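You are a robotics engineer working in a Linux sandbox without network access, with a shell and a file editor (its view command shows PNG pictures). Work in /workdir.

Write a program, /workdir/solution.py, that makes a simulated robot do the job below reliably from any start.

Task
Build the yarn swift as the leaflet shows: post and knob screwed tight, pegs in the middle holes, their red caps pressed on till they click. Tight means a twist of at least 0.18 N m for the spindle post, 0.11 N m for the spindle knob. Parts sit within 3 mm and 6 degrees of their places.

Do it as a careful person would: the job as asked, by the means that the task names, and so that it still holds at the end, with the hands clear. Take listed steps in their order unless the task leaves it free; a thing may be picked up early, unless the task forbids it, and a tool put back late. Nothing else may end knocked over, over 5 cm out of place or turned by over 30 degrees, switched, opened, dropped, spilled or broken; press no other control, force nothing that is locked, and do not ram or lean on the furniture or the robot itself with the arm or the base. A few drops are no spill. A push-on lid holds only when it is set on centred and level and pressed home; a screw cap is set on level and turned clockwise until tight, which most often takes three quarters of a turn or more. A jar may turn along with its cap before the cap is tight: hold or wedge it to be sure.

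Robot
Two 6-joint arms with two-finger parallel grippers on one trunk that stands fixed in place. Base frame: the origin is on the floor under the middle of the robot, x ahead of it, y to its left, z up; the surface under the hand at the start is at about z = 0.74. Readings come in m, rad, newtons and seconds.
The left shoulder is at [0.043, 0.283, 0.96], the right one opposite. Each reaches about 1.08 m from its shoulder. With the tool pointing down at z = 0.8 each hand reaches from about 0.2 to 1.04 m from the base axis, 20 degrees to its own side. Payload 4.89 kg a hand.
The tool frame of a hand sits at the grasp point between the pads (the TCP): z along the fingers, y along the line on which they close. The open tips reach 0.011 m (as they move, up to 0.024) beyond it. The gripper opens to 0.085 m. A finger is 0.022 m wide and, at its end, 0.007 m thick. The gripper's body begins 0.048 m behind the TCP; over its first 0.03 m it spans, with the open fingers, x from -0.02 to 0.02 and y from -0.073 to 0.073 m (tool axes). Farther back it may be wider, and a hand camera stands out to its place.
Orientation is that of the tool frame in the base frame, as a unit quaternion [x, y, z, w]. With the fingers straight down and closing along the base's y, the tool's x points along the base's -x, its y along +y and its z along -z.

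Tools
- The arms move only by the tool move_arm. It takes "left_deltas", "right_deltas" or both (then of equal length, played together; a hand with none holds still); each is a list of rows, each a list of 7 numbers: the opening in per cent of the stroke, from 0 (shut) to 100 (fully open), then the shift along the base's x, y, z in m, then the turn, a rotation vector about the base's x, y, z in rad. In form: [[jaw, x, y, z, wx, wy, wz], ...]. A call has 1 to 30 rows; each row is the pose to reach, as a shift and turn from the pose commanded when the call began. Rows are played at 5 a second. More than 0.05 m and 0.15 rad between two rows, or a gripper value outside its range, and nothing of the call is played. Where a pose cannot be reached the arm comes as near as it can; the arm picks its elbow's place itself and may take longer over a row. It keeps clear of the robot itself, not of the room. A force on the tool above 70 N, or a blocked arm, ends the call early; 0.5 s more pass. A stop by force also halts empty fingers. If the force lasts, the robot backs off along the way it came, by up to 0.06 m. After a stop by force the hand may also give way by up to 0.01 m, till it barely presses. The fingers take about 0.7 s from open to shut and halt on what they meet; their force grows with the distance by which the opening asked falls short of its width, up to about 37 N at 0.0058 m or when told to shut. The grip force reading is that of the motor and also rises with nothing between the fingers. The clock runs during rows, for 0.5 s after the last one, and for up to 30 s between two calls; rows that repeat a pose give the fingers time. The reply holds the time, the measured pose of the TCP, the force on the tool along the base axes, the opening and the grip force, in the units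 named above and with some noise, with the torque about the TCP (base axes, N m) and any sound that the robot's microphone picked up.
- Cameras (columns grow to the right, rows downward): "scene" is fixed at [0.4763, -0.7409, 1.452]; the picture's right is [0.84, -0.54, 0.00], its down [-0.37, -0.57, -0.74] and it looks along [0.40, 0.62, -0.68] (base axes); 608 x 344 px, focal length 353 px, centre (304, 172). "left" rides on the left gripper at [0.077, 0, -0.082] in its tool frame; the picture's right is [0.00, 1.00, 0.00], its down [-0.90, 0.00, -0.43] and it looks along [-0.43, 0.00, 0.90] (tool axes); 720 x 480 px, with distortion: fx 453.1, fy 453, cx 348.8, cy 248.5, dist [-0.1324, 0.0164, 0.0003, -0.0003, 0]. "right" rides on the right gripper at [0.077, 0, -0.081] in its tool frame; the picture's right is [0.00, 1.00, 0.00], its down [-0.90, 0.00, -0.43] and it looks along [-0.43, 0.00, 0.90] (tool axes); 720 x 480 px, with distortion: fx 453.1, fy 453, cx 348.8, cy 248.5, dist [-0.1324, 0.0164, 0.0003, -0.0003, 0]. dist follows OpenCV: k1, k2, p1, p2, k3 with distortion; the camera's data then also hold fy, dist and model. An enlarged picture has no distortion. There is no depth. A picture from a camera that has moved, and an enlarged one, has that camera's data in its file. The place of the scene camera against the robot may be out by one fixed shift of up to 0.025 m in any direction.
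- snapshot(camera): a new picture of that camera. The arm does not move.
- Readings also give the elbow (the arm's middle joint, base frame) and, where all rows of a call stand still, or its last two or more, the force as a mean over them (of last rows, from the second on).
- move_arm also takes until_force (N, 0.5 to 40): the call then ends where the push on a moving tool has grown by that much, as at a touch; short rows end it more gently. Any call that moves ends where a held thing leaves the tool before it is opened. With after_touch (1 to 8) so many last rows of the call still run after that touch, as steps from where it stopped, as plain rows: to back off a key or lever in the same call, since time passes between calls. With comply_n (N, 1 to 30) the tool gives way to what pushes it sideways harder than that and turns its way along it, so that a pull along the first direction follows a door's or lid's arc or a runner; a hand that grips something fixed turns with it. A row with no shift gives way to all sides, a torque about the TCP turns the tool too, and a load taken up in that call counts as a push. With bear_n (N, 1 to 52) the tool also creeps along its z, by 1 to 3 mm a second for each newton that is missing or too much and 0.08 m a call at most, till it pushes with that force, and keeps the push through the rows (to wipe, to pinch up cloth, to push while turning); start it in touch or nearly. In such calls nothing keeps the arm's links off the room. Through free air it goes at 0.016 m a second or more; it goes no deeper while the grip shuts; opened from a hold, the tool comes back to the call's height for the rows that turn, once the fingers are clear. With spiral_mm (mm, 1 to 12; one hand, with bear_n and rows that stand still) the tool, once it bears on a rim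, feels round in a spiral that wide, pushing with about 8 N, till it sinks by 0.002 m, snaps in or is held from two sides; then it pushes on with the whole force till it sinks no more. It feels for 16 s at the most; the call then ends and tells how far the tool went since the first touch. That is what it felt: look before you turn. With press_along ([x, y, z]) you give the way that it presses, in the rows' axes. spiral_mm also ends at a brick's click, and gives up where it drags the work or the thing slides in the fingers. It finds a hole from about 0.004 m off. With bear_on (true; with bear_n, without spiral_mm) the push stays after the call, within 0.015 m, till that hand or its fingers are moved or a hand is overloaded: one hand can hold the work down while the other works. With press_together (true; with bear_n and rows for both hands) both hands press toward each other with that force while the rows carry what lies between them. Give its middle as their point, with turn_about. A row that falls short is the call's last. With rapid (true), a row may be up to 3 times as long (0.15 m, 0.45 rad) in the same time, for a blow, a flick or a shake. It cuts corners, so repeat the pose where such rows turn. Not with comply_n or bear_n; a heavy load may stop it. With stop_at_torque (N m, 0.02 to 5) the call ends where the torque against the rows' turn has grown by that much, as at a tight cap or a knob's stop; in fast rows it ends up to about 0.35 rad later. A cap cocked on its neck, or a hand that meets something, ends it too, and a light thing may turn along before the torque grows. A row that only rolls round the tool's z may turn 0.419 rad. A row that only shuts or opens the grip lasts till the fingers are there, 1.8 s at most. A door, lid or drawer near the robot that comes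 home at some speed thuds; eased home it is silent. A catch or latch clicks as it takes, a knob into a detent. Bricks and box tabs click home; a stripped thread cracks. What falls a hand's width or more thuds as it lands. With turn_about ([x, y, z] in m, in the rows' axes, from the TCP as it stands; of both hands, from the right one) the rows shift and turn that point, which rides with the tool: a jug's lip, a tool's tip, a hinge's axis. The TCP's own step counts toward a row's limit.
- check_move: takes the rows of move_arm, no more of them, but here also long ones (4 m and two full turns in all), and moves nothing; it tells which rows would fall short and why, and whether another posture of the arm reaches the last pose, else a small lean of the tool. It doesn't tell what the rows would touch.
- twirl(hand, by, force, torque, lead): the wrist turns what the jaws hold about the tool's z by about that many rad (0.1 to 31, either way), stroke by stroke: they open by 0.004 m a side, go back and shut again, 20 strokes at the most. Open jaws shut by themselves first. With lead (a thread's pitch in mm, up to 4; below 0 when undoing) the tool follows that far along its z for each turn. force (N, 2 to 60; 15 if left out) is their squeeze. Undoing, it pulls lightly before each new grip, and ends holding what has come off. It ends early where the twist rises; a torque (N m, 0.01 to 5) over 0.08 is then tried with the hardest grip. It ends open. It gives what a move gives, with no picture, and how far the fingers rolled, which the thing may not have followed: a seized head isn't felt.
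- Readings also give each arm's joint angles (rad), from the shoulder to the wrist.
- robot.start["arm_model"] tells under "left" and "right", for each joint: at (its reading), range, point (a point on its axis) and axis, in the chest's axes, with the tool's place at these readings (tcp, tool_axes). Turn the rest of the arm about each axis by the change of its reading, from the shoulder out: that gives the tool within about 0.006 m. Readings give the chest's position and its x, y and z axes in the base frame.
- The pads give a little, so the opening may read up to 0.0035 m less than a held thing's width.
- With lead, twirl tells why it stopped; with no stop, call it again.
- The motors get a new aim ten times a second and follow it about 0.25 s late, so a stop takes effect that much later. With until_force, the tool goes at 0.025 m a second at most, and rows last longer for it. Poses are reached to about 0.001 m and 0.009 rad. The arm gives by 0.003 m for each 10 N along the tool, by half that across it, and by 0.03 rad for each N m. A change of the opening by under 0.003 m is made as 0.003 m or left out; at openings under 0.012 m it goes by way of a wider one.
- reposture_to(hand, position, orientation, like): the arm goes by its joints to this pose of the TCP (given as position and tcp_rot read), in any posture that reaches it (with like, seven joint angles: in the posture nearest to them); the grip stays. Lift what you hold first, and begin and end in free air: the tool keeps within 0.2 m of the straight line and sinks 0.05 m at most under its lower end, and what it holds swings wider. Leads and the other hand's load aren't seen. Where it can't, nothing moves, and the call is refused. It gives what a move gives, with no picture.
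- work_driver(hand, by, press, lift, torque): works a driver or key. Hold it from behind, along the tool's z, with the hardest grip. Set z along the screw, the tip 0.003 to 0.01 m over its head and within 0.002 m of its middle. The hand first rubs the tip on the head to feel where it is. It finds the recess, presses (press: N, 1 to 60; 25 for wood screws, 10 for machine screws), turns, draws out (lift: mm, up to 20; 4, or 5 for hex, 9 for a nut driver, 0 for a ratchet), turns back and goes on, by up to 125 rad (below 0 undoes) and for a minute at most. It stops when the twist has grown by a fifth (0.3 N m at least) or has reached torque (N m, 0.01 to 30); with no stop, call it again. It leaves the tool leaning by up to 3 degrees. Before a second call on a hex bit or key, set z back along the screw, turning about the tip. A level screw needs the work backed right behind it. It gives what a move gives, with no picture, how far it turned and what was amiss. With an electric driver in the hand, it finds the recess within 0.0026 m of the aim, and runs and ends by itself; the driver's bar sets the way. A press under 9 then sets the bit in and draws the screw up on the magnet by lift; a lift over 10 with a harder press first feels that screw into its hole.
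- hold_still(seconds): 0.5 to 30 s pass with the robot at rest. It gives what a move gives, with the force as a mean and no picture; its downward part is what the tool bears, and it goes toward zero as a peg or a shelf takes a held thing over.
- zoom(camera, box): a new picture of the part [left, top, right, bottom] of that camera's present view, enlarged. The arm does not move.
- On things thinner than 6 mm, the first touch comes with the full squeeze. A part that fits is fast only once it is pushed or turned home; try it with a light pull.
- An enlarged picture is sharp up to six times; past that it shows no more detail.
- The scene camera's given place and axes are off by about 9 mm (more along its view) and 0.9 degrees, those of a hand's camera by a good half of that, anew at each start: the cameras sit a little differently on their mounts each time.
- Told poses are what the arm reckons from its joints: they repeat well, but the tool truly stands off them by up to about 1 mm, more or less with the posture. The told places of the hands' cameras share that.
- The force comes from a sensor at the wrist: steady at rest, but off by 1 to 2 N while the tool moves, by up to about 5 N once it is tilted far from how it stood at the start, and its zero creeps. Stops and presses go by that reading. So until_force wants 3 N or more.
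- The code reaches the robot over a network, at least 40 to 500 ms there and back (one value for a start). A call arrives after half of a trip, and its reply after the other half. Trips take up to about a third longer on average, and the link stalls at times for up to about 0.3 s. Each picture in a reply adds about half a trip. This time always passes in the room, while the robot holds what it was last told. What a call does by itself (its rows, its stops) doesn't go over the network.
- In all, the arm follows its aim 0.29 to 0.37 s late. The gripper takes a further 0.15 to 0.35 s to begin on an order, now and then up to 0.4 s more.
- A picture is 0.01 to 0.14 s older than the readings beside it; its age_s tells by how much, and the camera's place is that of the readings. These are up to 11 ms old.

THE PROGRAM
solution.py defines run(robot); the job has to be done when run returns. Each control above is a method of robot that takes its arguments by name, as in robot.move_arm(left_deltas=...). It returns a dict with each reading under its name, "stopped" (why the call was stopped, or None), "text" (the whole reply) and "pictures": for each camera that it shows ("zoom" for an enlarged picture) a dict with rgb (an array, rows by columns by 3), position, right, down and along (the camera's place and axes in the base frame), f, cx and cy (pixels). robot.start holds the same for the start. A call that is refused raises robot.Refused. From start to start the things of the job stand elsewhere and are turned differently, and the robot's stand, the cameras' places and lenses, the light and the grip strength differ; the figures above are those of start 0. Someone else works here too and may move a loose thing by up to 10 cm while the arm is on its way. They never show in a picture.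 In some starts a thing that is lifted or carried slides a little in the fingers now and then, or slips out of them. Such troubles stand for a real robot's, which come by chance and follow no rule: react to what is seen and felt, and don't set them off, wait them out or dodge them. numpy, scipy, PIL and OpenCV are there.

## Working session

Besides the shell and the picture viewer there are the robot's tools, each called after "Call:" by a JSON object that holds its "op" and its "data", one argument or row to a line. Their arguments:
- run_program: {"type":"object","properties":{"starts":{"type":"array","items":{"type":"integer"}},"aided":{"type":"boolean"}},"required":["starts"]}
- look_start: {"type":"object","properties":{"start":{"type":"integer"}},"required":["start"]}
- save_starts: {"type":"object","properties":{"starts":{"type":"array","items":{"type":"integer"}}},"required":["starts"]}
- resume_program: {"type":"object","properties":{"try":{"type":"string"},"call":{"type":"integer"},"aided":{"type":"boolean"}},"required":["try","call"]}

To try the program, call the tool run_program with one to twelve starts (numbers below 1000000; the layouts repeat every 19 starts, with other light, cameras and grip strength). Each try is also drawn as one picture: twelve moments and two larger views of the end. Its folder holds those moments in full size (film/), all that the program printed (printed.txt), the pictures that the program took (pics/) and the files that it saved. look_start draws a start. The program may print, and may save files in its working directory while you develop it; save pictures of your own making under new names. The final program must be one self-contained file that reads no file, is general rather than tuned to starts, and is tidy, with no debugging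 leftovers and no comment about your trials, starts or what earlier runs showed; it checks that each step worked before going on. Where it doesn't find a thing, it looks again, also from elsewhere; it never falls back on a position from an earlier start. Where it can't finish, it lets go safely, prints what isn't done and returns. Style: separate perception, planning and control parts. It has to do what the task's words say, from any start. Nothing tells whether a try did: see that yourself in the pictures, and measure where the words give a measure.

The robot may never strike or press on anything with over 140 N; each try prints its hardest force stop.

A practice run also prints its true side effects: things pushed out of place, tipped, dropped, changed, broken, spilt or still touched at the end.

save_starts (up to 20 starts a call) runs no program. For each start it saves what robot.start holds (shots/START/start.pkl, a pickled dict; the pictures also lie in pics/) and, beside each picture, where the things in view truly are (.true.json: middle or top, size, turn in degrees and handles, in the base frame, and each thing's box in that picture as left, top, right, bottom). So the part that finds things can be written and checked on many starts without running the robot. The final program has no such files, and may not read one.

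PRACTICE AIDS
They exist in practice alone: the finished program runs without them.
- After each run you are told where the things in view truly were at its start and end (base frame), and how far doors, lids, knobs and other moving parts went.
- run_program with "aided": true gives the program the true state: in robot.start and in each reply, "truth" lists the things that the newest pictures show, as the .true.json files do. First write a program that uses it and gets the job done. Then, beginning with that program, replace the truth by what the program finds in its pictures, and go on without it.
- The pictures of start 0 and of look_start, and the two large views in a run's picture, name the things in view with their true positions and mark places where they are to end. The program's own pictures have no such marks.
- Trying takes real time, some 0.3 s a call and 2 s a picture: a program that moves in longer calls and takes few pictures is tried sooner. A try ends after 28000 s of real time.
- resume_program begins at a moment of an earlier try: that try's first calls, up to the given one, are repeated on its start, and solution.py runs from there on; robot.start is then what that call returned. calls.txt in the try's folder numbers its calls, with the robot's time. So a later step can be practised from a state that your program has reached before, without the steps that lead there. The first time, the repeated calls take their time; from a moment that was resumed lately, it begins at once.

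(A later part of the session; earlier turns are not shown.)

```bash
cd /workdir && sed -n 371,740p src/c_planning.py
```

```text
        rotation = tool_rotation(arm.bearing(point), slant + tilt) @ twist
        tool = pose(point - rotation @ (0.02, aside, distance), rotation)
        if posture_cost(arm, tool) < 0.6:
            return tool
    return None


def seat_viewpoint(arm, room, over, mouth, kind, grasp):
    """A pose beside the one over a seat, from which the camera sees the seat's mouth past the fingers and their load."""
    held = [solid.placed(inverse(grasp.tool)) for solid in SHAPES[kind].solids] + finger_solids(grasp.width)
    carried = np.vstack([hand_spheres(round(grasp.width, 3)), placed_spheres(kind, inverse(grasp.tool))])
    marks = mouth + np.array(list(itertools.product((-4 * MM, 4 * MM), repeat=3)))
    asides = [(0, y, 0) for y in (0.06, -0.06, 0.09, -0.09, 0.04, -0.04)] if kind in BARS else [(-0.03, 0, 0), (-0.015, 0, 0)]
    looks = [shifted(over, over[:3, :3] @ aside * (1, 1, 0)) for aside in asides]
    free = [look for look in looks if room.gap_along(arm, [look, over], carried) > 5 * MM]
    return max(free, key=lambda look: share_in_sight(look, marks, [solid.placed(look) for solid in held], 2 * MM), default=over)


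def line_between(start, end, step, angle=0.08):
    """Poses on the straight way from one to another, with both ends."""
    change = change_between(start, end)
    count = int(max(np.linalg.norm(change[:3]) / step, np.linalg.norm(change[3:]) / angle)) + 1
    return [changed(start, change * share) for share in np.linspace(0, 1, count + 1)]


def path_cost(arm, room, tools, opening):
    gap = room.gap_along(arm, tools, hand_spheres(round(opening, 3)))
    return 60 * max(0.0, 0.015 - gap) if gap > LEAST_GAP else np.inf


def descent_cost(arm, room, tool, opening, height, load=np.empty((0, 4))):
    """The cost of coming down to a pose and of leaving it; load gives spheres in the tool frame."""
    hover = hover_over(arm, tool, height)
    cost = path_cost(arm, room, line_between(tool, hover, 0.02), opening)
    carried = np.vstack([hand_spheres(round(opening, 3)), load])
    return cost if cost < np.inf and room.open_above(arm, hover, carried) else np.inf


def picks(arms, room, part, grasps, lifted=True):
    """The ways to take a part that are in reach, in sight and free, as cost, arm and grasp, the easiest first."""
    points = placed_spheres(part.kind, part.frame)[:, :3]
    tools = [(grasp, grasp.at(part.frame)) for grasp in grasps]
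    options = [(posture_cost(arm, tool) + grasp.cost + room.penalty(tool), arm, grasp, tool)
               for arm in arms for grasp, tool in tools]
    for cost, arm, grasp, tool in sorted(options, key=lambda option: option[0]):
        if cost == np.inf:
            return
        if share_in_sight(hover_over(arm, tool, HOVER), points, room.solids) < 0.55:
            continue
        load = placed_spheres(part.kind, inverse(grasp.tool)) if lifted else np.empty((0, 4))
        cost += descent_cost(arm, room, tool, grasp.opening, HOVER, load)
        if cost < np.inf:
            yield cost, arm, grasp


def best_goal(arm, room, grasp, goals, rise):
    """The cost and pose of the best of the goals for a part in this grasp; goals come with costs of their own."""
    options = [(posture_cost(arm, goal @ grasp.tool) + cost, goal) for goal, cost in goals]
    best = (np.inf, None)
    for cost, goal in sorted(options, key=lambda option: option[0])[:16]:
        if cost >= best[0] - 0.1:
            break
        cost += descent_cost(arm, room, goal @ grasp.tool, grasp.width + RELEASE_PLAY, rise)
        best = min(best, (cost, goal), key=lambda option: option[0])
    return best


@dataclass
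class Move:
    """One part goes to a goal: into a seat, or without one to another place on the table."""
    part: Part
    arm: Arm
    grasp: Grasp
    goal: np.ndarray
    cost: float
    seat: Seat = None
    drag: list = None       # the part's poses on its way, where it is not lifted
    partner: "Move" = None      # what the other hand does at the same time


def cheapest(moves):
    return min((move for move in moves if move is not None and move.cost < np.inf),
               key=lambda move: move.cost, default=None)


def plan_move(options, room, part, goals, rise, seat=None):
    """The best move that joins one of the ways to take a part with one of the goals, or None."""
    best, since = None, 0
    for cost, arm, grasp in options:
        if best is None or cost < best.cost - 0.2:
            placing, goal = best_goal(arm, room, grasp, goals, rise)
            best = cheapest([best, Move(part, arm, grasp, goal, cost + placing, seat)])
        since += best is not None
        if since > 40:
            break
    return best


# --------------------------------------------------------------------------------------
# Choosing the next move
# --------------------------------------------------------------------------------------

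WALLS = [box((0.2, -1.0, 0.5), (1.6, -0.82, 2.0)), box((1.38, -1.0, 0.5), (1.6, 1.0, 2.0))]


def stretch(arm, point, reach=0.86):
    """How far a point lies beyond the arm's easy reach with the fingers down."""
    return max(0.0, np.linalg.norm(point[:2] - arm.shoulder[:2]) - reach)


def seat_spheres(seats, site):
    return np.vstack([placed_spheres(seat.kind, site @ seat.place) for seat in seats])


class Planner:
    """Decides from the scene what to move next, with which arm and to where."""

    def __init__(self, scene, arms):
        self.scene, self.arms = scene, arms
        self.failed = []        # the tool's poses in grasps that have led to trouble

    def room(self, without=(), more=()):
        return Room(self.scene.solids(without) + WALLS + list(more), self.scene.table_edge, self.failed)

    def seat_for(self, part):
        return next(seat for seat in self.scene.seats if seat.kind == part.kind and seat.part is None)

    def built_before(self, seat, rotor):
        """The solids of all that has yet to be built before a seat has its turn, for a pose of the swift's arms."""
        earlier = self.scene.seats[:self.scene.seats.index(seat)]
        return [solid for other in earlier if other.part is None
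                for solid in Part(other.kind, (rotor if other.turns else self.scene.base) @ other.place).solids()]

    def choose_site(self):
        """The pose of the swift: in easy reach, clear of what is fixed, with few parts in the way."""
        scene = self.scene
        bars = [seat for seat in scene.seats if seat.kind in BARS]
        movable = [part for part in scene.in_state("loose") if part.kind not in ("washer", "peg")]
        fixed = scene.solids(movable)
        peg_arm = min(self.arms, key=lambda arm: np.linalg.norm(arm.shoulder - scene.one("rack").frame[:3, 3]))
        best = (np.inf, None)
        for x, y, yaw in itertools.product(np.arange(0.11, 0.2, 0.015) + scene.table_edge, np.arange(-0.12, 0.11, 0.02),
                                           np.radians([30, 45, 60, 120, 135, 150])):
            site = upright(x, y, yaw=yaw)
            foot = seat_spheres(bars[:2], site)
            cost = 12 * sum(stretch(arm, site[:3, 3]) for arm in self.arms)
            holes = sorted(to_world(site, HOLE_PLACES), key=lambda hole: -hole[1])
            cost += 12 * max(stretch(peg_arm, hole) for hole in holes)
            cost += 12 * max(stretch(arm, hole, 0.84) for arm, hole in zip(np.repeat(self.arms, 2), holes))
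            if cost < best[0] and foot[:, 0].min() > scene.table_edge + 0.01:
                cost += 40 * (0.07 - clearance(seat_spheres(bars, site), fixed, 0.07))
                cost += 0.25 * sum(clearance(foot, part.solids()) < 0.025
                                   for part in movable if part.kind != "lower base")
                best = min(best, (cost, site), key=lambda option: option[0])
        return best[1]

    def to_seat(self, part, seat, options=None, room=None):
        """The best way to put a part into a seat, or None; options are the ways to take it."""
        room = room or self.room([part])
        options = options or picks(self.arms, room, part, grasps_to_seat(part))
        place = shifted(self.scene.place_of(seat), UP * (8 * MM if part.kind == "washer" else 0))
        return plan_move(options, room, part, [(twin, 0.0) for twin in twins(part.kind, place)], seat.entry + 0.02, seat)

    def handy_at(self, part, frame):
        """Tell whether a part could go from this pose into its seat when its turn comes."""
        seat, there = self.seat_for(part), Part(part.kind, frame)
        room = self.room([part], self.built_before(seat, self.scene.rotor))
        if not stands(there):
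            return any(picks(self.arms, room, there, grasps_to_table(there)))
        return any(self.to_seat(there, seat, [option], room)
                   for option in itertools.islice(picks(self.arms, room, there, grasps_to_seat(there)), 40))

    def keep_off(self, part):
        """What a part that is put by has to keep away from: the other things and the swift's ground."""
        site = self.scene.base
        ground = [box((-ARM_LENGTH / 2, -BASE_WIDTH / 2, 0), (ARM_LENGTH / 2, BASE_WIDTH / 2, 0.1))
                  .placed(site @ upright(0, 0, 0, yaw)) for yaw in (0, np.pi / 2)]
        return self.scene.solids([part]) + ground

    def free_spots(self, part, poses_at):
        """Poses to put a part by in, with their costs, the best first; poses_at gives those for an x and y."""
        solids, edge = self.keep_off(part), self.scene.table_edge
        spots = []
        for x, y in itertools.product(np.arange(edge + 0.04, 0.96, 0.03), np.arange(-0.66, 0.7, 0.03)):
            reach = min(stretch(arm, np.array([x, y])) for arm in self.arms)
            for frame in poses_at(x, y) if reach < 0.02 else []:
                spheres = placed_spheres(part.kind, frame)
                margin = spheres[:, 0].min() - edge
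                gap = clearance(spheres, solids, 0.06) if margin > 0.015 else 0
                if gap > 0.02:
                    distance = np.linalg.norm((x, y) - part.frame[:2, 3])
                    spots.append((frame, 2 * distance + 30 * reach + 25 * (0.06 - gap) + 8 * max(0, 0.07 - margin)))
        return sorted(spots, key=lambda spot: spot[1])

    def put_by(self, part, options=None):
        """The best way to lift a part to a handier place, or None; one that is upside down is laid on its side."""
        def standing(x, y):
            return [upright(x, y, yaw=yaw) for yaw in (np.arange(6) * np.pi / 6 if part.kind in BARS else [0.0])]

        def on_its_side(x, y):
            return [resting(part.kind, x, y, yaw, np.pi / 2) for yaw in np.arange(8) * np.pi / 4]

        room = self.room([part])
        options = options or list(itertools.islice(picks(self.arms, room, part, grasps_to_table(part)), 60))
        if not options:
            return None
        if part.kind == "peg":
            spots = [(hole, 0.0) for hole in rack_seats(self.scene.one("rack").frame) if not self.scene.occupied(hole)]
        else:
            spots = self.free_spots(part, on_its_side if part.frame[2, 2] < -0.5 else standing)
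        handy = (spot for spot in spots[:150] if self.handy_at(part, spot[0]))
        while some := list(itertools.islice(handy, 6)):
            goals = [(twin, cost) for frame, cost in some for twin in twins(part.kind, frame)]
            if move := plan_move(options, room, part, goals, HOVER):
                return move
        return None

    def put_back(self, arm, part, grasp):
        """A way to get a held part out of the hand: to where it came from, or to some free place; or None."""
        options, goals = [(0.0, arm, grasp)], [(twin, 0.0) for twin in twins(part.kind, part.origin)]
        return plan_move(options, self.room(), part, goals, HOVER) or self.put_by(part, options)

    def drag(self, part):
        """The shortest way to pull a bar over the table to a handier place, or None."""
        room, solids = self.room([part]), self.keep_off(part)
        options = list(itertools.islice(picks(self.arms, room, part, grasps_to_drag(part), lifted=False), 12))
        least = min(0.008, clearance(placed_spheres(part.kind, part.frame), room.solids) - MM)
        shifts = itertools.product((0.04, 0.07, 0.11, 0.16, 0.22), (0, 0.25, -0.25, 0.5, -0.5), np.arange(12) * np.pi / 6)
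        for length, yaw, direction in sorted(shifts, key=lambda shift: shift[0] + 0.15 * abs(shift[1])) if options else []:
            goal = shifted(part.frame @ upright(0, 0, 0, yaw), length * heading(direction))
            way, spheres = line_between(part.frame, goal, 0.015, 0.06), placed_spheres(part.kind, goal)
            if (spheres[:, 0].min() < self.scene.table_edge - 0.02 or clearance(spheres, solids) < 0.025
                    or any(clearance(placed_spheres(part.kind, frame), room.solids) < least for frame in way)
                    or not self.handy_at(part, goal)):
                continue
            for cost, arm, grasp in options:
                tools = drag_tools(grasp, way)
                if (path_cost(arm, room, tools, grasp.width)
                        + descent_cost(arm, room, tools[-1], grasp.width + RELEASE_PLAY, HOVER) < np.inf):
                    return Move(part, arm, grasp, goal, cost, drag=way)
        return None

    def shift(self, part):
        return self.put_by(part) or (self.drag(part) if part.kind in BARS and stands(part) else None)

    def arms_at(self, rotor):
        """The solids of all that turns on the spindle, for a pose of the swift's arms."""
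        return [solid for seat in self.scene.built(True) for solid in Part(seat.kind, rotor @ seat.place).solids()]

    def spin(self, angle):
        """A way to nudge the swift's arms round with open fingers astride one of them, or None."""
        seats = self.scene.built(True)
        parts = [seat.part for seat in seats]
        rotors = turns_of(self.scene.rotor, 0, angle)
        around = self.scene.solids(self.scene.in_state("built"))
        if any(clearance(seat_spheres(seats, rotor), around) < 5 * MM for rotor in rotors[1:]):
            return None
        after = self.room(parts, self.arms_at(rotors[-1]))
        for radius, seat in itertools.product((0.185, 0.075), seats[:2]):
            grasps = upright_grasps(seat.kind, TILTS, (radius, -radius))
            for cost, arm, grasp in picks(self.arms, self.room([seat.part]), seat.part, grasps, lifted=False):
                beyond = angle + np.sign(angle) * (grasp.opening - grasp.width) / 2 / (radius + FINGER_HALF_WIDTH)
                way = [rotor @ seat.place for rotor in turns_of(self.scene.rotor, 0, beyond) + rotors[-1:]]
                tools = drag_tools(grasp, way)
                if (path_cost(arm, self.room(parts), tools, grasp.opening)
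                        + descent_cost(arm, after, tools[-1], grasp.opening, HOVER) < np.inf):
                    return Move(seat.part, arm, grasp, way[-1], cost, seat, way)
        return None

    def align_arms(self, allowed):
        """The move that turns the swift's arms back over its foot, or None."""
        askew = wrap(yaw_of(self.scene.rotor) - yaw_of(self.scene.base), np.pi)
        return self.spin(np.clip(-askew, -0.8, 0.8)) if abs(askew) > allowed else None

    def covered(self, part, rotor):
        """Tell whether the swift would keep the hands from a part when its turn comes, with its arms at a pose."""
        coming = self.built_before(self.seat_for(part), rotor)
        room = self.room([part] + [seat.part for seat in self.scene.built(True)], coming + self.arms_at(rotor))
        return not any(picks(self.arms, room, part, grasps_to_table(part)))

    def free_up(self, part):
        """A move that makes a part handier: of the part itself, or else of what hems it in."""
        if move := self.shift(part):
            return move
        for angle in (0.4, -0.4, 0.75, -0.75) if self.scene.built(True) else ():
            if not self.covered(part, self.scene.rotor @ upright(0, 0, 0, angle)) and (move := self.spin(angle)):
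                return move
        spheres = placed_spheres(part.kind, part.frame)
        gaps = [(clearance(spheres, other.solids(), 0.1), other) for other in self.scene.in_state("loose")
                if other is not part and other.kind not in ("peg", "washer")]
        for gap, other in sorted(gaps, key=lambda pair: pair[0]):
            if gap < 0.1 and (move := self.shift(other)):
                return move
        raise Trouble(f"there is no way to take the {part.kind}")

    def clear_ground(self, seat):
        """A move that has to come before a seat is filled, or None.

        The foot needs its ground, the arms must not cover what is still needed, and they have to
        stand over the foot so that it bears the push on the caps.
        """
        scene = self.scene
        loose = [part for part in scene.in_state("loose") if part.kind != seat.kind or part.kind not in BARS]
        if seat in scene.seats[:2]:
            foot = seat_spheres([other for other in scene.seats[:2] if other.part is None], scene.base)
            for part in loose:
                if clearance(foot, part.solids()) < 0.02:
                    return self.free_up(part)
        askew = wrap(yaw_of(scene.rotor) - yaw_of(scene.base), np.pi)
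        if seat.kind == "lower arm" or abs(askew) > 0.2:
            for part in loose:
                if part.kind not in BARS and self.covered(part, scene.base) and (move := self.shift(part)):
                    return move
        if seat.kind not in ("peg", "cap"):
            return None
        return self.align_arms(0.2 if any(other.kind == "peg" for other in scene.built(True)) else 0.045)

    def ways_to(self, seat, arms, obstacles=()):
        """Moves that bring a hand to the part that sits in a seat, the easiest first."""
        room = self.room([seat.part], obstacles)
        for cost, arm, grasp in picks(arms, room, seat.part, grasps_to_seat(seat.part), lifted=False):
            yield Move(seat.part, arm, grasp, seat.part.frame, cost, seat)

    def pressing(self, seat):
        """The move that presses a cap and the opposite one with both hands, which keeps the arms level; or None."""
        opposite = max(self.scene.steps[-1], key=lambda other: flat_distance(other.place, seat.place))
        left, right = sorted((seat, opposite), key=lambda one: -one.part.frame[1, 3])
        for move in itertools.islice(self.ways_to(left, self.arms[:1]), 20):
            tool = move.grasp.at(left.part.frame)
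            taken = [solid.grown(0.025) for stop in (tool, hover_over(move.arm, tool, HOVER))
                     for solid in arm_as_solids(move.arm, move.arm.posture(stop), move.grasp.opening)]
            if partner := next(self.ways_to(right, self.arms[1:], taken), None):
                return replace(move, partner=partner)
        return None

    def fastening(self, seat):
        """The move that screws down or presses home what already sits in a seat."""
        if move := (seat.kind == "cap" and self.pressing(seat)) or next(self.ways_to(seat, self.arms), None):
            return move
        raise Trouble(f"there is no way to get at the {seat.kind}")

    def next_move(self):
        """The move that takes the job on, or None when it is done."""
        unfinished = self.scene.open_seats()
        if not unfinished:
            return self.align_arms(0.075)
        seats = [seat for seat in unfinished if seat.part is None]
        if not seats:
            return self.fastening(unfinished[0])
        parts = [part for part in self.scene.all_of(seats[0].kind) if part.state == "loose"]
        if not parts:
            raise Trouble(f"a {seats[0].kind} is missing")
        return (self.clear_ground(seats[0]) or cheapest(self.to_seat(part, seat) for part in parts for seat in seats)
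                or self.free_up(parts[0]))


def turns_of(frame, start, end):
    """A frame turned about its own z from one angle to another, in small steps."""
    return [frame @ upright(0, 0, 0, yaw) for yaw in np.linspace(start, end, int(abs(end - start) / 0.04) + 2)]


def drag_tools(grasp, way):
    """The tool's poses that take a bar along a way over the table; a lean is given up bit by bit."""
    tip = change_between(np.eye(4), grasp.tip)
    return [frame @ changed(np.eye(4), tip * share) @ grasp.tool for frame, share in zip(way, np.linspace(1, 0, len(way)))]
```

```bash
cd /workdir && cat src/d_control.py
```

```text
# ======================================================================================
# Control
# ======================================================================================

ROLL_RANGE = 2.8
THREAD_PITCH = 1 * MM
SQUEEZE = 8 * MM


def move_arms(robot, rows, options):
    try:
        return robot.move_arm(**rows, **options)
    except robot.Refused as refusal:
        raise Trouble(f"a move was refused: {refusal}") from refusal


class Hand:
    """One arm with its gripper and camera."""

    def __init__(self, robot, side):
        self.robot, self.side, self.arm = robot, side, Arm(side)
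        self.mount = np.zeros(6)
        self.load, self.grasp = None, None
        self.sounds = ""
        self.in_free_air = True
        self.read(robot.start)
        self.opening = min(self.width, JAW_STROKE)
        self.forget_aim()
        self.first_picture, self.first_tool = robot.start["pictures"][side], self.tool

    # Readings

    def read(self, reply):
        self.tool = pose(reply[self.side + "_position"], Rotation.from_quat(reply[self.side + "_tcp_rot"]).as_matrix())
        self.force = np.array(reply[self.side + "_contact_force"])
        self.torque = np.array(reply[self.side + "_wrist_torque"])
        self.width = reply[self.side + "_width"]
        self.sounds += reply.get("heard") or ""
        if self.load is not None:
            self.load.frame = self.tool @ inverse(self.grasp.tool)

    def forget_aim(self):
        """Rows count from the commanded pose; where a call has moved that, take the measured one."""
        self.aim, self.aim_readings = self.tool.copy(), 1

    def refine_aim(self):
        """After a move through free air the measured pose tells a little more of the commanded one."""
        self.aim_readings = min(self.aim_readings + 1, 10)
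        error = change_between(self.aim, self.tool)
        far_off = np.linalg.norm(error[:3]) > 3 * MM or np.linalg.norm(error[3:]) > 0.03
        self.aim = changed(self.aim, error / (1 if far_off else self.aim_readings))

    @property
    def posture(self):
        posture = self.arm.posture(self.tool, 0.6)
        if posture is None:
            raise Trouble(f"the {self.side} arm is in an unknown posture")
        return posture

    @property
    def pads(self):
        """The point between the pads, near their tips."""
        return to_world(self.tool, (0, 0, finger_reach(self.width) - 0.01))

    def carried(self):
        """Spheres for the gripper and its load, in the tool frame."""
        spheres = [hand_spheres(round(self.width, 3))]
        if self.load is not None:
            spheres.append(placed_spheres(self.load.kind, inverse(self.grasp.tool)))
        return np.vstack(spheres)

    # Pictures

    def view_of(self, picture):
        return View(picture, self.mount, [solid.placed(self.tool) for solid in finger_solids(self.width)])

    def snapshot(self):
        return self.view_of(self.robot.snapshot(camera=self.side)["pictures"][self.side])

    def close_up(self, point, radius):
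        """An enlarged picture of a ball about a point."""
        lens = View(self.first_picture, self.mount)
        local = to_world(self.first_tool, to_local(self.tool, point))
        half = np.clip(radius * lens.pixels_per_metre(local), lens.size[1] / 12, lens.size[1] / 2 - 1)
        half = half * lens.size / lens.size[1]
        middle = np.clip(lens.project(local), half, lens.size - half)
        corners = np.rint(np.concatenate([middle - half, middle + half])).astype(int).tolist()
        return self.view_of(self.robot.zoom(camera=self.side, box=corners)["pictures"]["zoom"])

    def views_of(self, part):
        """Close pictures of a part; a long one is taken end by end."""
        solids = SHAPES[part.kind].solids
        heights = [solid.frame[2, 3] + side * solid.half[2] for solid in solids for side in (-1, 1)]
        low, high = min(heights), max(heights)
        if high - low > 0.06:
            return [self.close_up(to_world(part.frame, (0, 0, z)), 0.028) for z in (low + 0.015, high - 0.01)]
        views = [self.close_up(to_world(part.frame, (0, 0, (low + high) / 2)), 0.033)]
        return views + [self.snapshot()] if part.kind in BARS else views

    # Moves

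    def play(self, tools, **options):
        """Move through tool poses in one call; tell why it stopped early, if it did."""
        return self.arrive(move_arms(self.robot, self.rows(tools), options), tools, "bear_n" in options)

    def rows(self, tools):
        jaw = float(np.clip(100 * self.opening / JAW_STROKE, 0, 100))
        return {self.side + "_deltas": [[jaw, *change_between(self.aim, tool).tolist()] for tool in tools]}

    def arrive(self, reply, tools, crept=False):
        """Take in how a move through tool poses has ended."""
        self.read(reply)
        if reply["stopped"] and "on the row's line" in reply["stopped"]:
            line = tools[-1][:3, 3] - self.aim[:3, 3]
            self.aim = shifted(self.aim, line * ((self.tool[:3, 3] - self.aim[:3, 3]) @ line) / (line @ line + 1e-12))
        elif reply["stopped"] or crept:
            self.forget_aim()
        else:
            self.aim = tools[-1].copy()
        if self.load is not None and self.width < self.grasp.width - 5 * MM:
            part, self.load = self.load, None
            part.state = "lost"
            raise Trouble(f"the {part.kind} left the {self.side} hand")
        return reply["stopped"]

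    def follow(self, stops):
        """Go through postures in free air, starting and ending gently."""
        self.in_free_air = True
        step, angle = (0.02, 0.08) if self.load is not None else (0.036, 0.125)
        way = stops[:1] + [posture for a, b in zip(stops, stops[1:]) for posture in self.arm.sweep(a, b, step, angle)]
        way = [(way[0] + way[1]) / 2, *way[1:-1], (way[-2] + way[-1]) / 2, way[-1], way[-1]]
        for first in range(0, len(way), 20):
            if stopped := self.play([self.arm.tool(posture) for posture in way[first:first + 20]]):
                raise Trouble(f"the {self.side} arm was stopped: {stopped}")
        self.refine_aim()

    def slide(self, goal, step=0.012, **options):
        """Go to a pose in a straight line; tell why the move stopped early, if it did."""
        self.in_free_air = False
        step = max(step, np.linalg.norm(goal[:3, 3] - self.aim[:3, 3]) / 28)
        return self.play(line_between(self.aim, goal, step)[1:] + [goal], **options)

    def rise(self, height=HOVER, step=0.012):
        """Go up by a height, or by as much of it as the arm reaches."""
        tools = [hover_over(self.arm, self.aim, height * share) for share in (1, 0.75, 0.5, 0.25)]
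        self.slide(next((tool for tool in tools if self.arm.posture(tool, 0.1) is not None), self.aim), step)

    def back_off(self):
        """Leave the work straight upward."""
        if not self.in_free_air:
            self.rise(step=3 * MM)
            self.in_free_air = True

    def lower(self, goal, start, end):
        """Bring the load down from one height over a pose to another, or till it touches; tell the height reached."""
        self.slide(shifted(goal @ self.grasp.tool, UP * start))
        self.slide(shifted(goal @ self.grasp.tool, UP * end), 2 * MM, until_force=4)
        note(" lowered", (self.load.frame - goal)[:3, 3] * 1000, self.force, self.torque)
        return self.load.frame[2, 3] - goal[2, 3]

    def feel_for_hole(self, goal):
        """Circle with a light push till the load sinks; tell its height over a pose."""
        self.play([self.aim] * 5, bear_n=8, spiral_mm=3)
        note(" SPIRAL", (self.load.frame - goal)[:3, 3] * 1000, self.force, self.torque)
        return self.load.frame[2, 3] - goal[2, 3]

    # The grip

    def set_jaws(self, opening):
        self.opening = opening
        self.play([self.aim] * 2)

    def grip(self, width):
        """Shut the fingers hard; tell whether they found this width."""
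        self.set_jaws(width - SQUEEZE)
        return -4 * MM < self.width - width < 2 * MM

    def take_on(self, part, grasp):
        """Count a gripped part as the load; the pads have drawn it to their middle and set it square."""
        pads = to_local(self.tool, self.pads)
        change = inverse(self.tool) @ grasp.at(part.frame)
        rotation = turn((0, 1, 0), np.arctan2(change[0, 2], change[2, 2]))
        between_pads = pose(to_world(change, pads) * (1, 0, 1) - rotation @ pads, rotation)
        self.load, self.grasp = part, grasp
        part.origin, part.state = part.frame, "held"
        self.hold_at(self.tool @ between_pads @ inverse(grasp.tool))

    def hold_at(self, frame):
        self.load.frame, self.grasp = frame, replace(self.grasp, tool=inverse(frame) @ self.tool)

    def let_go(self, frame):
        """Leave the load at a pose and open the fingers."""
        part, self.load = self.load, None
        part.settle(frame)
        self.set_jaws(self.grasp.width + RELEASE_PLAY)

    # Screwing

    def roll_to(self, roll, step, **options):
        """Turn about the tool's own axis; tell why the turn stopped early, if it did."""
        angle = roll - self.posture[5]
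        angles = np.linspace(0, angle, min(int(abs(angle) / step) + 2, 30))[1:]
        return self.play([self.aim @ upright(0, 0, 0, a) for a in (*angles, angle)], **options)

    def regrip(self, point, roll):
        """Open, turn the wrist to a roll and shut again with the tool at a point; tell the idle wrist's twist."""
        self.set_jaws(self.grasp.width + 0.01)
        self.slide(shifted(self.aim, UP * 8 * MM))
        self.forget_aim()
        self.roll_to(roll, 0.4)
        self.refine_aim()
        self.slide(pose(point, self.aim[:3, :3]))
        idle = self.torque[2]
        if not self.grip(self.grasp.width):
            raise Trouble("what is being screwed has left the fingers")
        return idle

    def tighten(self, twist, idle):
        """Push down and turn on in small steps until a twist is felt twice; tell the second greatest one."""
        felt = [0.0, 0.0]
        self.slide(shifted(self.aim, -UP * 6 * MM), 2 * MM)
        while len(felt) < 22 and sorted(felt)[-2] < twist and max(felt) < 1.4 * twist:
            self.play([self.aim @ upright(0, 0, 0, 0.04)] * 3)
            felt.append(self.torque[2] - idle)
            note(" tighten", self.posture[5], felt[-1], self.force, self.tool[2, 3] * 1000)
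        self.slide(shifted(self.aim, UP * 5 * MM), 2 * MM)
        return max(sorted(felt)[-2], max(felt) / 1.4)

    def screw(self, run, twist):
        """Screw down what the fingers hold, by about a run, until it resists with more than a twist.

        The push during each stroke pins the work to the table.
        """
        start, travel = self.tool[:3, 3], 0.0
        while travel < run + 3 * MM:
            roll = self.posture[5]
            resists = self.roll_to(ROLL_RANGE, 0.2, bear_n=8, stop_at_torque=0.08)
            travel += (self.posture[5] - roll) / (2 * np.pi) * THREAD_PITCH
            note(" stroke", bool(resists), travel * 1000, (self.tool[:3, 3] - start) * 1000, self.force, self.torque)
            if resists:
                if self.tighten(1.4 * twist, self.regrip(start - UP * travel, -1.0)) > 1.2 * twist:
                    return
                travel += 0.13 * THREAD_PITCH
            self.regrip(start - UP * travel, -ROLL_RANGE)
        raise Trouble("the thread does not come tight")


def slide_together(hands, goals, step):
    """Take hands to their goals in straight lines, in step with each other."""
    changes = [change_between(hand.aim, goal) for hand, goal in zip(hands, goals)]
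    count = min(int(max(np.linalg.norm(change[:3]) for change in changes) / step) + 1, 28)
    shares = [*np.arange(1, count + 1) / count, 1.0]
    ways = [[changed(hand.aim, change * share) for share in shares] for hand, change in zip(hands, changes)]
    rows = {name: deltas for hand, way in zip(hands, ways) for name, deltas in hand.rows(way).items()}
    reply = move_arms(hands[0].robot, rows, {})
    for hand, way in zip(hands, ways):
        hand.in_free_air = False
        hand.arrive(reply, way)


def press_till_snaps(hands, tops, count, most):
    """Push down from the poses of first touch until so many snaps are heard or a force is reached, then ease off.

    Tells how many snaps were heard.
    """
    def go_to(height, step):
        slide_together(hands, [shifted(top, UP * height) for top in tops], step)

    go_to(4 * MM, 4 * MM)
    hands[0].sounds, idle = "", [hand.force[2] for hand in hands]
    for height in np.arange(1, -30, -1.5) * MM:
        go_to(height, 2 * MM)
        force = max(hand.force[2] - zero for hand, zero in zip(hands, idle))
        sunk = max(top[2, 3] - hand.tool[2, 3] for hand, top in zip(hands, tops))
        note(" press", height * 1000, np.array([[hand.force[2] - zero, (hand.tool - top)[2, 3] * 1000] for hand, zero, top in zip(hands, idle, tops)]).ravel())
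        if hands[0].sounds.count("snap") >= count or force > most or sunk > 0.018:
            break
    go_to(8 * MM, 1.5 * MM)
    return hands[0].sounds.count("snap")
```

```bash
cd /workdir && cat src/e_job.py
```

```text
# ======================================================================================
# The job
# ======================================================================================

# Rounds of places to look at the table from: x, distance to the arm's own side, z, and the tool's tilt.
SURVEY_ROUNDS = (((0.62, 0.50, 1.17, 0.0), (0.78, 0.50, 1.17, 0.1), (0.78, 0.14, 1.17, 0.1), (0.62, 0.14, 1.17, 0.0)),
                 ((0.50, 0.32, 1.10, 0.3), (0.70, 0.66, 1.12, 0.2), (0.88, 0.60, 1.12, 0.4), (0.88, 0.32, 1.15, 0.4),
                  (0.70, 0.00, 1.12, 0.4)))
# Looks at the washers: the tool's lean, tilt and roll, its distance, and how far it stands aside.
CALIBRATION_LOOKS = ((0, 0, 0, 0.24, 0.10), (0, 0, 0, 0.24, -0.10), (0.35, 0, 0, 0.15, 0), (0, 0, 1.5, 0.14, 0),
                     (0, 0, 0, 0.14, 0), (0, 0, -1.5, 0.14, 0), (-0.35, 0, 0, 0.15, 0), (0, 0.25, 0, 0.18, 0))
# The heights over its place to which a part is lowered, and below which it has found its way in.
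LOWERING = {"post": (-3 * MM, 7.5 * MM), "knob": (-3 * MM, 7.5 * MM), "washer": (-3 * MM, 8 * MM),
            "peg": (0.7 * MM, 8 * MM), "cap": (1.8 * MM, 5.5 * MM)}
MOST_TROUBLES = 14


class Workshop:
    """The hands at the table: how they get about and how they look at things."""

    def __init__(self, robot):
        self.hands = {side: Hand(robot, side) for side in ("left", "right")}
        self.scene = Scene()
        self.planner = Planner(self.scene, [hand.arm for hand in self.hands.values()])

    def travel(self, hand, tool, opening=None, parking=True):
        """Take a hand through free air to a pose, with the other one out of the way."""
        goal = hand.arm.posture(tool, 0.05)
        if goal is None:
            raise Trouble(f"a pose is out of the {hand.side} arm's reach")
        other = next(other for other in self.hands.values() if other is not hand)
        if parking:
            self.park(other)
        room = self.planner.room(more=arm_as_solids(other.arm, other.posture, other.width))
        opening = opening or hand.opening
        carried = hand.carried() if hand.load else np.vstack([hand.carried(), hand_spheres(round(opening, 3))])
        stops = room.route(hand.arm, hand.posture, goal, carried)
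        if stops is None:
            raise Trouble(f"there is no free way for the {hand.side} arm")
        hand.opening = opening
        hand.follow(stops)

    def park(self, hand):
        rest = pose((0.50, 0.52 * hand.arm.sign, 1.10), TOOL_DOWN)
        if np.linalg.norm(hand.tool[:3, 3] - rest[:3, 3]) > 0.02:
            self.travel(hand, rest, parking=False)

    def wide_views(self, hand, stops):
        views = []
        for x, y, z, tilt in stops:
            self.travel(hand, pose((x, y * hand.arm.sign, z), tool_rotation(0, tilt)))
            if hand.opening < JAW_STROKE - MM:
                hand.set_jaws(JAW_STROKE)
            views.append(hand.snapshot())
        return views

    def calibrate(self, hand, washers):
        """Look at the washers from several sides to learn how the hand's camera sits; give their poses."""
        views = []
        for farther, enough in ((0.0, 0.65), (0.03, 0.4)):
            middle = (washers[0][:3, 3] + washers[1][:3, 3]) / 2
            for lean, tilt, roll, distance, aside in CALIBRATION_LOOKS:
                twist = turn((1, 0, 0), lean) @ turn(UP, roll)
                tool = viewpoint(hand.arm, middle, distance + farther, aside, tilt, twist)
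                if tool is not None:
                    self.travel(hand, tool)
                    views.append(hand.close_up(middle, 0.062))
            mount, found, support = calibrate(views, washers, hand.mount)
            note(hand.side, mount * 1000, [w[:3, 3] * 1000 for w in found], support)
            if support > enough:
                hand.mount = mount
                return found
        raise Trouble(f"the {hand.side} camera could not be calibrated")

    def first_look(self):
        """Find the washers, calibrate the cameras on them, and then find everything else."""
        views, washers = {side: [] for side in self.hands}, []
        for stops in SURVEY_ROUNDS:
            for side, hand in self.hands.items():
                views[side] += self.wide_views(hand, stops)
            every = views["left"] + views["right"]
            if not washers and len(found := find_washers(every)) == 2:
                self.scene.leaflet, washers = find_leaflet(every), found
                for side in ("right", "left"):
                    washers = self.calibrate(self.hands[side], washers)
                    for view in views[side]:
                        view.mount_on(self.hands[side].mount)
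            if washers:
                find_fixtures(self.scene, every, washers)
                find_lost(self.scene, every)
                if not self.scene.in_state("lost"):
                    return
        raise Trouble("not found: " + ", ".join(part.kind for part in self.scene.in_state("lost")))

    def survey(self):
        """Look over the whole table again, and from further places where something is missing."""
        views = []
        for stops in SURVEY_ROUNDS:
            for hand in self.hands.values():
                views += self.wide_views(hand, stops)
                hand.sounds = ""
            update_scene(self.scene, views)
            note("survey lost", [p.kind for p in self.scene.in_state("lost")])
            if not self.scene.in_state("lost"):
                return

    def look_at_swift(self, hand):
        self.travel(hand, viewpoint(hand.arm, self.scene.base[:3, 3], 0.33))
        if not refit_swift(self.scene, [hand.snapshot()]):
            raise Trouble("the swift is not where it was")

    def check_load(self, hand):
        frame = locate_load(hand.views_of(hand.load), hand.load, hand.tool, hand.pads)
        if frame is None:
            raise Trouble(f"the {hand.load.kind} does not sit right between the fingers")
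        hand.hold_at(frame)


class Builder(Workshop):
    """Carries out the planner's moves until the swift stands."""

    # Taking and leaving parts

    def approach(self, hand, move, parking=True):
        """Go over a part and look where it is exactly; give the tool's pose for the grasp."""
        part, grasp = move.part, move.grasp
        note("PICK", part.kind, "seat" if move.seat else "by", hand.side, grasp.cost, move.cost, part.frame[:3, 3], hand.arm.posture(grasp.at(part.frame)))
        self.travel(hand, hover_over(hand.arm, grasp.at(part.frame), HOVER), grasp.opening, parking)
        frame = locate_part(self.scene, hand.views_of(part), part)
        if frame is None:
            raise Trouble(f"the {part.kind} is not where it was")
        part.frame = frame
        hand.slide(hover_over(hand.arm, grasp.at(frame), 0.05))
        return grasp.at(frame)

    def straddle(self, hand, move):
        """Come down with a finger on either side of a part."""
        tool = self.approach(hand, move)
        stopped = hand.slide(tool, 5 * MM, until_force=6)
        note(" down", stopped, (hand.tool - tool)[:3, 3] * 1000)
        if stopped and hand.tool[2, 3] > tool[2, 3] + 2 * MM:
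            raise Trouble(f"something is in the way to the {move.part.kind}")

    def grip(self, hand, move):
        self.straddle(hand, move)
        if move.part.kind == "washer" and move.part.frame[2, 3] < TABLE_Z + 3 * MM:
            hand.slide(shifted(hand.aim, -UP * 6 * MM), 1.5 * MM, until_force=3)
            note(" touched", (hand.tool - move.grasp.at(move.part.frame))[2, 3] * 1000, hand.force)
        if not hand.grip(move.grasp.width):
            hand.set_jaws(move.grasp.opening)
            raise Trouble(f"the {move.part.kind} could not be gripped")
        note(" closed", hand.width * 1000, hand.force)

    def leave(self, hand, frame):
        hand.let_go(frame)
        hand.rise()
        hand.refine_aim()

    def push_along(self, hand, move, force):
        """Follow a move's way with the fingers about its bar; give where that ends, or None if it is blocked."""
        error = move.part.frame @ inverse(move.drag[0])
        tools = drag_tools(move.grasp, [error @ frame for frame in move.drag])
        stopped = hand.play(tools[1:] + tools[-1:], until_force=force)
        note(" dragged", stopped, hand.force)
        return None if stopped else error @ move.goal

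    def drag(self, hand, move):
        """Pull a bar over the table."""
        self.grip(hand, move)
        frame = self.push_along(hand, move, 15)
        hand.set_jaws(move.grasp.width + RELEASE_PLAY)
        move.part.settle(frame)
        if frame is None:
            raise Trouble(f"the {move.part.kind} met something")
        hand.rise()

    def turn_arms(self, hand, move):
        """Nudge the swift's arms round without gripping them, so that they do not rock."""
        self.straddle(hand, move)
        frame = self.push_along(hand, move, 6)
        if frame is None:
            raise Trouble("the swift's arms met something")
        self.scene.move_swift(self.scene.base, frame @ inverse(move.seat.place))
        hand.rise(step=6 * MM)
        self.look_at_swift(hand)

    def set_down(self, hand, goal, sure=True):
        """Put the load on the table or into its rack; when not sure, leave it wherever it touches."""
        kind = hand.load.kind
        self.travel(hand, hover_over(hand.arm, goal @ hand.grasp.tool, 0.045))
        if sure:
            self.check_load(hand)
        short = hand.lower(goal, 0.035, -3 * MM)
        if kind == "peg" and short > 3 * MM:
            short = hand.feel_for_hole(goal)
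        if short > 4 * MM and sure:
            raise Trouble(f"something is in the way of the {kind}")
        self.leave(hand, shifted(goal, (hand.load.frame - goal)[:3, 3] * (1, 1, 0)))

    # Putting parts into the swift

    def bring(self, hand, seat, twin):
        """Take the load over its seat and look at both; give the pose that it has to take."""
        scene, room = self.scene, self.planner.room()
        over = shifted(scene.place_of(seat) @ twin @ hand.grasp.tool, UP * (seat.entry + 0.02))
        self.travel(hand, seat_viewpoint(hand.arm, room, over, mouth_of(scene, seat), seat.kind, hand.grasp))
        self.check_load(hand)
        refit_swift(scene, [hand.snapshot()], hand.load.solids())
        view = hand.close_up(mouth_of(scene, seat), 0.035 if seat.kind == "upper base" else 0.02)
        place = locate_seat(scene, view, seat, hand.load.solids())
        if place is None:
            raise Trouble(f"the seat of the {seat.kind} is not where it was")
        tool = place @ twin @ hand.grasp.tool
        askew = seat.kind in TWISTS and (flat_distance(tool, place) > 2.5 * MM or tool[2, 2] > -0.999)
        if askew or room.gap_along(hand.arm, [shifted(tool, UP * 6 * MM)], hand_spheres(round(hand.width, 3))) < 0:
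            raise Trouble(f"the {seat.kind} has to be gripped anew")
        hand.slide(shifted(tool, UP * (seat.entry + 0.02)))
        return place @ twin

    def level_off(self, hand, goal):
        """Raise a load that has slid down on its way in, so that it does not hold the swift's arm down."""
        frame = locate_load(hand.views_of(hand.load), hand.load, hand.tool, hand.pads, self.scene.solids())
        if frame is not None and frame[2, 3] < hand.load.frame[2, 3] - 2 * MM:
            note(" LEVEL OFF", (frame - hand.load.frame)[:3, 3] * 1000)
            hand.slide(shifted(hand.aim, UP * (goal[2, 3] - frame[2, 3])), 1.5 * MM)

    def insert(self, hand, move):
        """Lower the load into its seat, looking again where it misses; give the pose that it has there."""
        seat = move.seat
        twin = pose(rotation=(inverse(self.scene.place_of(seat)) @ move.goal)[:3, :3])
        end, found = LOWERING.get(seat.kind, (-3 * MM, 3 * MM))
        for _ in range(3):
            goal = self.bring(hand, seat, twin)
            short = hand.lower(goal, seat.entry + 5 * MM, end)
            if seat.kind in ("peg", "cap"):
                self.level_off(hand, shifted(goal, UP * end))
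            else:
                for _ in range(2):
                    short = hand.feel_for_hole(goal) if short > found else short
                if short < seat.entry:
                    shift = (hand.load.frame - goal)[:3, 3] * (1, 1, 0)
                    self.scene.move_swift(shifted(self.scene.base, shift), shifted(self.scene.rotor, shift))
            if short < found:
                return goal
            hand.rise(seat.entry + 0.02 - short, 3 * MM)
        raise Trouble(f"the {seat.kind} does not go into its seat")

    def screw_on(self, hand, seat):
        """Screw down the gripped part that sits on its thread."""
        try:
            hand.screw(seat.entry - 3 * MM, TWISTS[seat.kind])
        finally:
            hand.set_jaws(hand.grasp.width + RELEASE_PLAY)
        seat.fast = True
        hand.rise()
        self.look_at_swift(hand)

    def press_on(self, moves):
        """Press caps home from above with shut fingers, all at once."""
        hands, tops = [self.hands[move.arm.side] for move in moves], []
        for hand, move in zip(hands, moves):
            tool = self.approach(hand, move, parking=hand is hands[0])
            tops.append(poke(to_world(move.part.frame, (0, 0, CAP_HEIGHT)), tool[:3, :3]))
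            hand.set_jaws(0.0)
        loose = [move.seat for move in moves if not move.seat.fast]
        snaps = press_till_snaps(hands, tops, len(loose), 42)
        for seat in loose[:snaps]:
            seat.fast = True
        for hand in hands:
            hand.rise(0.03)
        if snaps < len(loose):
            raise Trouble("a cap does not click")

    def fit(self, hand, move):
        """Build the load into the swift and look that it sits there."""
        part, seat = move.part, move.seat
        if seat.kind == "lower base":
            self.set_down(hand, move.goal)
            self.scene.move_swift(part.frame, part.frame)
            goal = part.frame
        else:
            goal = self.insert(hand, move)
        if seat.kind in TWISTS:
            hand.load = None
            self.scene.fill(seat, part)
            self.screw_on(hand, seat)
            return
        if hand.load is not None:
            self.leave(hand, goal)
        self.scene.fill(seat, part)
        frame = locate_part(self.scene, hand.views_of(part), part)
        if frame is None or flat_distance(frame, part.frame) > 5 * MM:
            raise Trouble(f"the {part.kind} is not seen in its seat")

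    # The course of the job

    def carry_out(self, move):
        hand, built = self.hands[move.arm.side], move.part.state == "built"
        hand.sounds = ""
        if move.drag:
            (self.turn_arms if built else self.drag)(hand, move)
        elif built and move.part.kind == "cap":
            self.press_on([move, move.partner] if move.partner else [move])
        elif built:
            self.grip(hand, move)
            hand.grasp = move.grasp
            self.screw_on(hand, move.seat)
        else:
            self.grip(hand, move)
            hand.take_on(move.part, move.grasp)
            hand.rise()
            self.check_load(hand)
            if move.seat is None:
                self.set_down(hand, move.goal)
            else:
                self.fit(hand, move)
        if "thud" in hand.sounds:
            raise Trouble("something fell")

    def empty_hands(self):
        """Draw the hands up out of the work and put back what they hold."""
        for hand in self.hands.values():
            hand.back_off()
            if hand.load is not None:
                move = self.planner.put_back(hand.arm, hand.load, hand.grasp)
                self.set_down(hand, hand.load.origin if move is None else move.goal, sure=False)

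    def build(self):
        """Work through the leaflet; after any trouble, and once at the end, look at everything anew."""
        unsure, checked, troubles = False, False, 0
        for _ in range(120):
            tried = []
            try:
                if unsure:
                    self.empty_hands()
                    self.survey()
                    unsure, checked = False, True
                elif move := self.planner.next_move():
                    checked, tried = False, [move.grasp.at(move.part.frame)]
                    self.carry_out(move)
                elif checked:
                    return
                else:
                    unsure = True
            except Trouble as trouble:
                print("Looking again:", trouble)
                note("TROUBLE", trouble)
                self.planner.failed += tried
                unsure, troubles = True, troubles + 1
                if troubles > MOST_TROUBLES:
                    break
            save_state(self)
        raise Trouble("the job does not get on")

    def stand_clear(self):
        self.empty_hands()
        for hand in self.hands.values():
            self.park(hand)


def run(robot):
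    builder = Builder(robot)
    try:
        builder.first_look()
        builder.scene.move_swift(*[builder.planner.choose_site()] * 2)
        builder.build()
        print("The swift is built.")
    except Trouble as trouble:
        missing = [seat.kind for seat in builder.scene.seats if not seat.fast]
        print(f"Stopped, as {trouble}. Not in place: {', '.join(missing)}.")
    try:
        builder.stand_clear()
    except Trouble as trouble:
        print(f"The hands could not be parked, as {trouble}.")
```

```bash
cd /workdir && nproc && free -g && cat dev/insp.py dev/st.py dev/sv.py dev/plan.py dev/at.py dev/lg.sh dev/dbg.py dev/ed.py; ls runs | tail -20; df -h /workdir | tail -1
```

```text
2
               total        used        free      shared  buff/cache   available
Mem:               3           0           3           0           0           3
Swap:              0           0           0
# replays the close looks before picks: insp.py KIND RUN...
exec(open('/workdir/dev/sv.py').read())
import re
def job(run):
    out=[]; L=open(f'/workdir/runs/{run}/log.txt').read().split('\n'); global note
    for i,l in enumerate(L):
        t=l.split()
        if len(t)>2 and t[1]=='PICK' and re.search('PICK ('+sys.argv[1]+')',l):
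            c0=int(t[0]); nxt=[x for x in L[i+1:i+3] if ' inspect ' in x]
            if not nxt: continue
            c1=int(nxt[0].split()[0]); w=state(run,max(s for s in states(run) if s<=c0)); kind=re.search(r'PICK (.*?) (seat|by)',l).group(1)
            xyz=np.array(re.search(r'\[(.*?)\]',l).group(1).split(),float)
            part=min([p for p in w.scene.all_of(kind) if p.frame is not None],key=lambda p:np.linalg.norm(p.frame[:3,3]-xyz))
            if part.state!='loose': continue
            n=[]; note=lambda *a:n.append(' '.join(str(round(x,2)) if isinstance(x,float) else str(x) for x in a))
            t0=time.time(); f=locate_part(w.scene,views(run,c0+1,c1,w,GRIPS[kind][0]+.016),part)
            out.append(f'{run} {c1} '+' | '.join(n)+(' NONE' if f is None else ' SWITCH' if f[:3,2]@part.frame[:3,2]<.9 else '')+f' {time.time()-t0:.1f}s')
    return '\n'.join(out)
if __name__=='__main__':
    from multiprocessing import Pool
    with Pool(2) as P: print('\n'.join(P.map(job,sys.argv[2:])))
# offline: load a saved state with a stub robot
exec(open('/workdir/dev/dbg.py').read())
exec(open('/workdir/exp/note.py').read())
def note(*a): print(*a)
class Stub:
    Refused=Exception
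    def __init__(s):
        s.start=pickle.load(open('/workdir/shots/0/start.pkl','rb'))
def state(run,call):
    return load_state(Stub(),base64.b64encode(open(f'/workdir/runs/{run}/state_{call}.z','rb').read()))
# offline survey views
exec(open('/workdir/dev/st.py').read())
from at import pics
_st=pickle.load(open('/workdir/shots/0/start.pkl','rb'))
def _cam(side):
    v=View(_st['pictures'][side]); t=pose(_st[side+'_position'],Rotation.from_quat(_st[side+'_tcp_rot']).as_matrix()); return inverse(t)@v.told
def states(run): return sorted(int(f.split('_')[-1][:-2]) for f in glob.glob(f'/workdir/runs/{run}/state_*.z'))
def views(run,a,b,w=None,width=.085):
    w=w or state(run,states(run)[0]); out=[]
    calls={int(l.split()[0]):l for l in open(f'/workdir/runs/{run}/calls.txt') if l[0].isdigit()}
    for c,f in pics(run,a,b):
        side='left' if 'left' in calls[c] or 'left' in f.split('/')[-1] else 'right'
        p=load_pic(f); v=View(p,w.hands[side].mount); 
        if p.get('dist') is not None:
            tool=v.told@inverse(_cam(side)); v.fingers=[s.placed(tool) for s in finger_solids(width)]
        v.call=c; out.append(v)
    return out
PAL=np.array([[0,0,0],[40,110,60],[255,0,0],[255,220,0],[120,60,20],[240,190,110],[255,255,255],[130,130,150],[255,0,255]])
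def topimg(top,path='/tmp/a.png',k=2):
    im=(top.shares@PAL).astype(np.uint8)[::-1,::-1]; cv2.imwrite(path,cv2.resize(im[...,::-1],None,fx=k,fy=k,interpolation=cv2.INTER_NEAREST))
# planning-only dry run over the detected layouts (optionally shaken): python3 dev/plan.py [seed] [layouts...]
import sys,glob,pickle,time; sys.path[:0]=['/workdir','/workdir/dev']
for _f in sorted(glob.glob('/workdir/src/[a-c]_*.py')): exec(compile(open(_f).read(),_f,'exec'))
from draw import draw
from tools import montage
L=pickle.load(open('/workdir/dev/layouts.pkl','rb'))
def scene_of(i,seed=0):
    l=L[i]; s=Scene(); s.table_edge=l['edge']; s.leaflet=Solid(*l['leaf'])
    for k,f in l['parts']:
        next(p for p in s.all_of(k) if p.state=='lost').settle(f.copy(),'fixed' if k in('rack','holder') else 'loose')
    rng=np.random.default_rng(seed*100+i)
    if seed:
        for p in s.parts:
            if p.kind in('rack','holder','peg','washer'): continue
            for _ in range(30):
                f=shifted(pose(p.frame[:3,3],turn(UP,rng.normal()*0.25)@p.frame[:3,:3]),heading(rng.uniform(0,6.3))*rng.uniform(0,0.07))
                sp=placed_spheres(p.kind,f)
                if clearance(sp,s.solids([p]))>0.012 and sp[:,0].min()>s.table_edge+0.01 and min(np.hypot(f[0,3]-.06,abs(f[1,3])-.42),9)<1.03: p.frame=f; break
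    return s
def work(a):
    i,seed=a; s=scene_of(i,seed); P=Planner(s,[Arm('left'),Arm('right')]); t=time.time(); out=[]; worst=0
    s.base=s.rotor=P.choose_site(); ok=True
    for n in range(55):
        if not s.open_seats(): break
        t1=time.time()
        try: m=P.next_move()
        except Trouble as e: out.append('!!'+str(e)); ok=False; break
        worst=max(worst,time.time()-t1)
        if m.seat: 
            was=m.part.state=='built'; s.fill(m.seat,m.part); m.seat.fast=was or m.part.kind!='cap'
            if m.cost>3: out.append(f'({m.part.kind} {m.cost:.1f})')
        else:
            m.part.frame=m.goal; lean=np.linalg.norm(change_between(np.eye(4),m.grasp.tip)[3:])
            if m.part.kind!='post' or m.cost>4: out.append(('DRAG ' if m.drag else '')+m.part.kind+(f' lean{lean:.1f}' if lean>.01 else '')+f' {m.cost:.1f}')
    else: out.append('!!LOOP'); ok=False
    print(i,s.base[:2,3].round(2),round(np.degrees(yaw_of(s.base))),f'{time.time()-t:.0f}s/{worst:.0f}',', '.join(out),flush=True)
    return ok,draw(s.parts,s.leaflet,s.table_edge,f'{i} {seed}')
if __name__=='__main__':
    from multiprocessing import Pool
    seed=int(sys.argv[1]) if len(sys.argv)>1 else 0; ids=[int(x) for x in sys.argv[2:]] or range(19)
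    with Pool(2) as Q: r=Q.map(work,[(i,seed) for i in ids],1)
    bad=[im for ok,im in r if not ok]
    if bad: montage(bad,min(3,len(bad)),'/tmp/a.png')
# at.py RUN FROM TO [scale]: pictures taken between two calls -> /tmp/a.png
import sys,glob; sys.path[:0]=['/workdir']
from tools import *
def pics(run,a,b):
    calls=[l.split() for l in open(f'/workdir/runs/{run}/calls.txt') if l[0].isdigit()]
    shots=[int(c[0]) for c in calls if c[3] in('zoom','snapshot')]
    f=[x for x in sorted(glob.glob(f'/workdir/runs/{run}/pics/*.png'),key=lambda x:int(x.split('/')[-1].split('_')[0])) if not x.split('/')[-1].startswith('000')]
    shots=shots[len(shots)-len(f):]
    return [(c,x) for c,x in zip(shots,f) if a<=c<=b]
if __name__=='__main__':
    out=[]
    for spec in sys.argv[1].split(','):
        run,a,b=spec.split(':'); out+=pics(run,int(a),int(b))
    print([c for c,x in out]); sc=float(sys.argv[2]) if len(sys.argv)>2 else .5
    montage([x for c,x in out],min(len(out),int(2/sc)),'/tmp/a.png',sc)
#!/bin/bash
# lg.sh RUN FROM TO : log lines between two calls
awk -v a=$2 -v b=$3 '$1>=a && $1<=b' /workdir/runs/$1/log.txt | grep -v "${4:-check\|  firm\|slid?}" | cut -c1-150
import sys,glob,pickle,os; sys.path[:0]=['/workdir','/workdir/dev']
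from tools import load_pic,montage
for _f in sorted(glob.glob('/workdir/src/[a-e]_*.py')): exec(compile(open(_f).read(),_f,'exec'))
np.set_printoptions(suppress=True,precision=2,linewidth=200)
def overlay(v,members,frame,obs=(),col=(0,0,255),im=None):
    im=v.rgb.copy() if im is None else im
    _,px,n=visible_edges(v,members,frame,obs)
    for p in px: cv2.circle(im,(int(round(p[0]*16)),int(round(p[1]*16))),20,col,-1,cv2.LINE_AA,4)
    return im
def edit(p,pairs):
    p='/workdir/'+p; s=open(p).read()
    for a,b in pairs:
        if isinstance(a,tuple):
            assert s.count(a[0])==1,(p,a[0],s.count(a[0]))
            i=s.index(a[0]); j=s.index(a[1],i+1) if a[1] else len(s); s=s[:i]+b+s[j:]
        else:
            assert s.count(a)==1,(p,a,s.count(a)); s=s.replace(a,b)
    open(p,'w').write(s)
039_start2
040_start2
041_start2
042_start2
043_start3
044_start3
045_start2
046_start1
047_start10
047_start11
047_start12
047_start13
047_start14
047_start17
047_start18
047_start5
047_start6
047_start7
047_start8
047_start9
/dev/vda        252G  4.8G   77G   6% /
```

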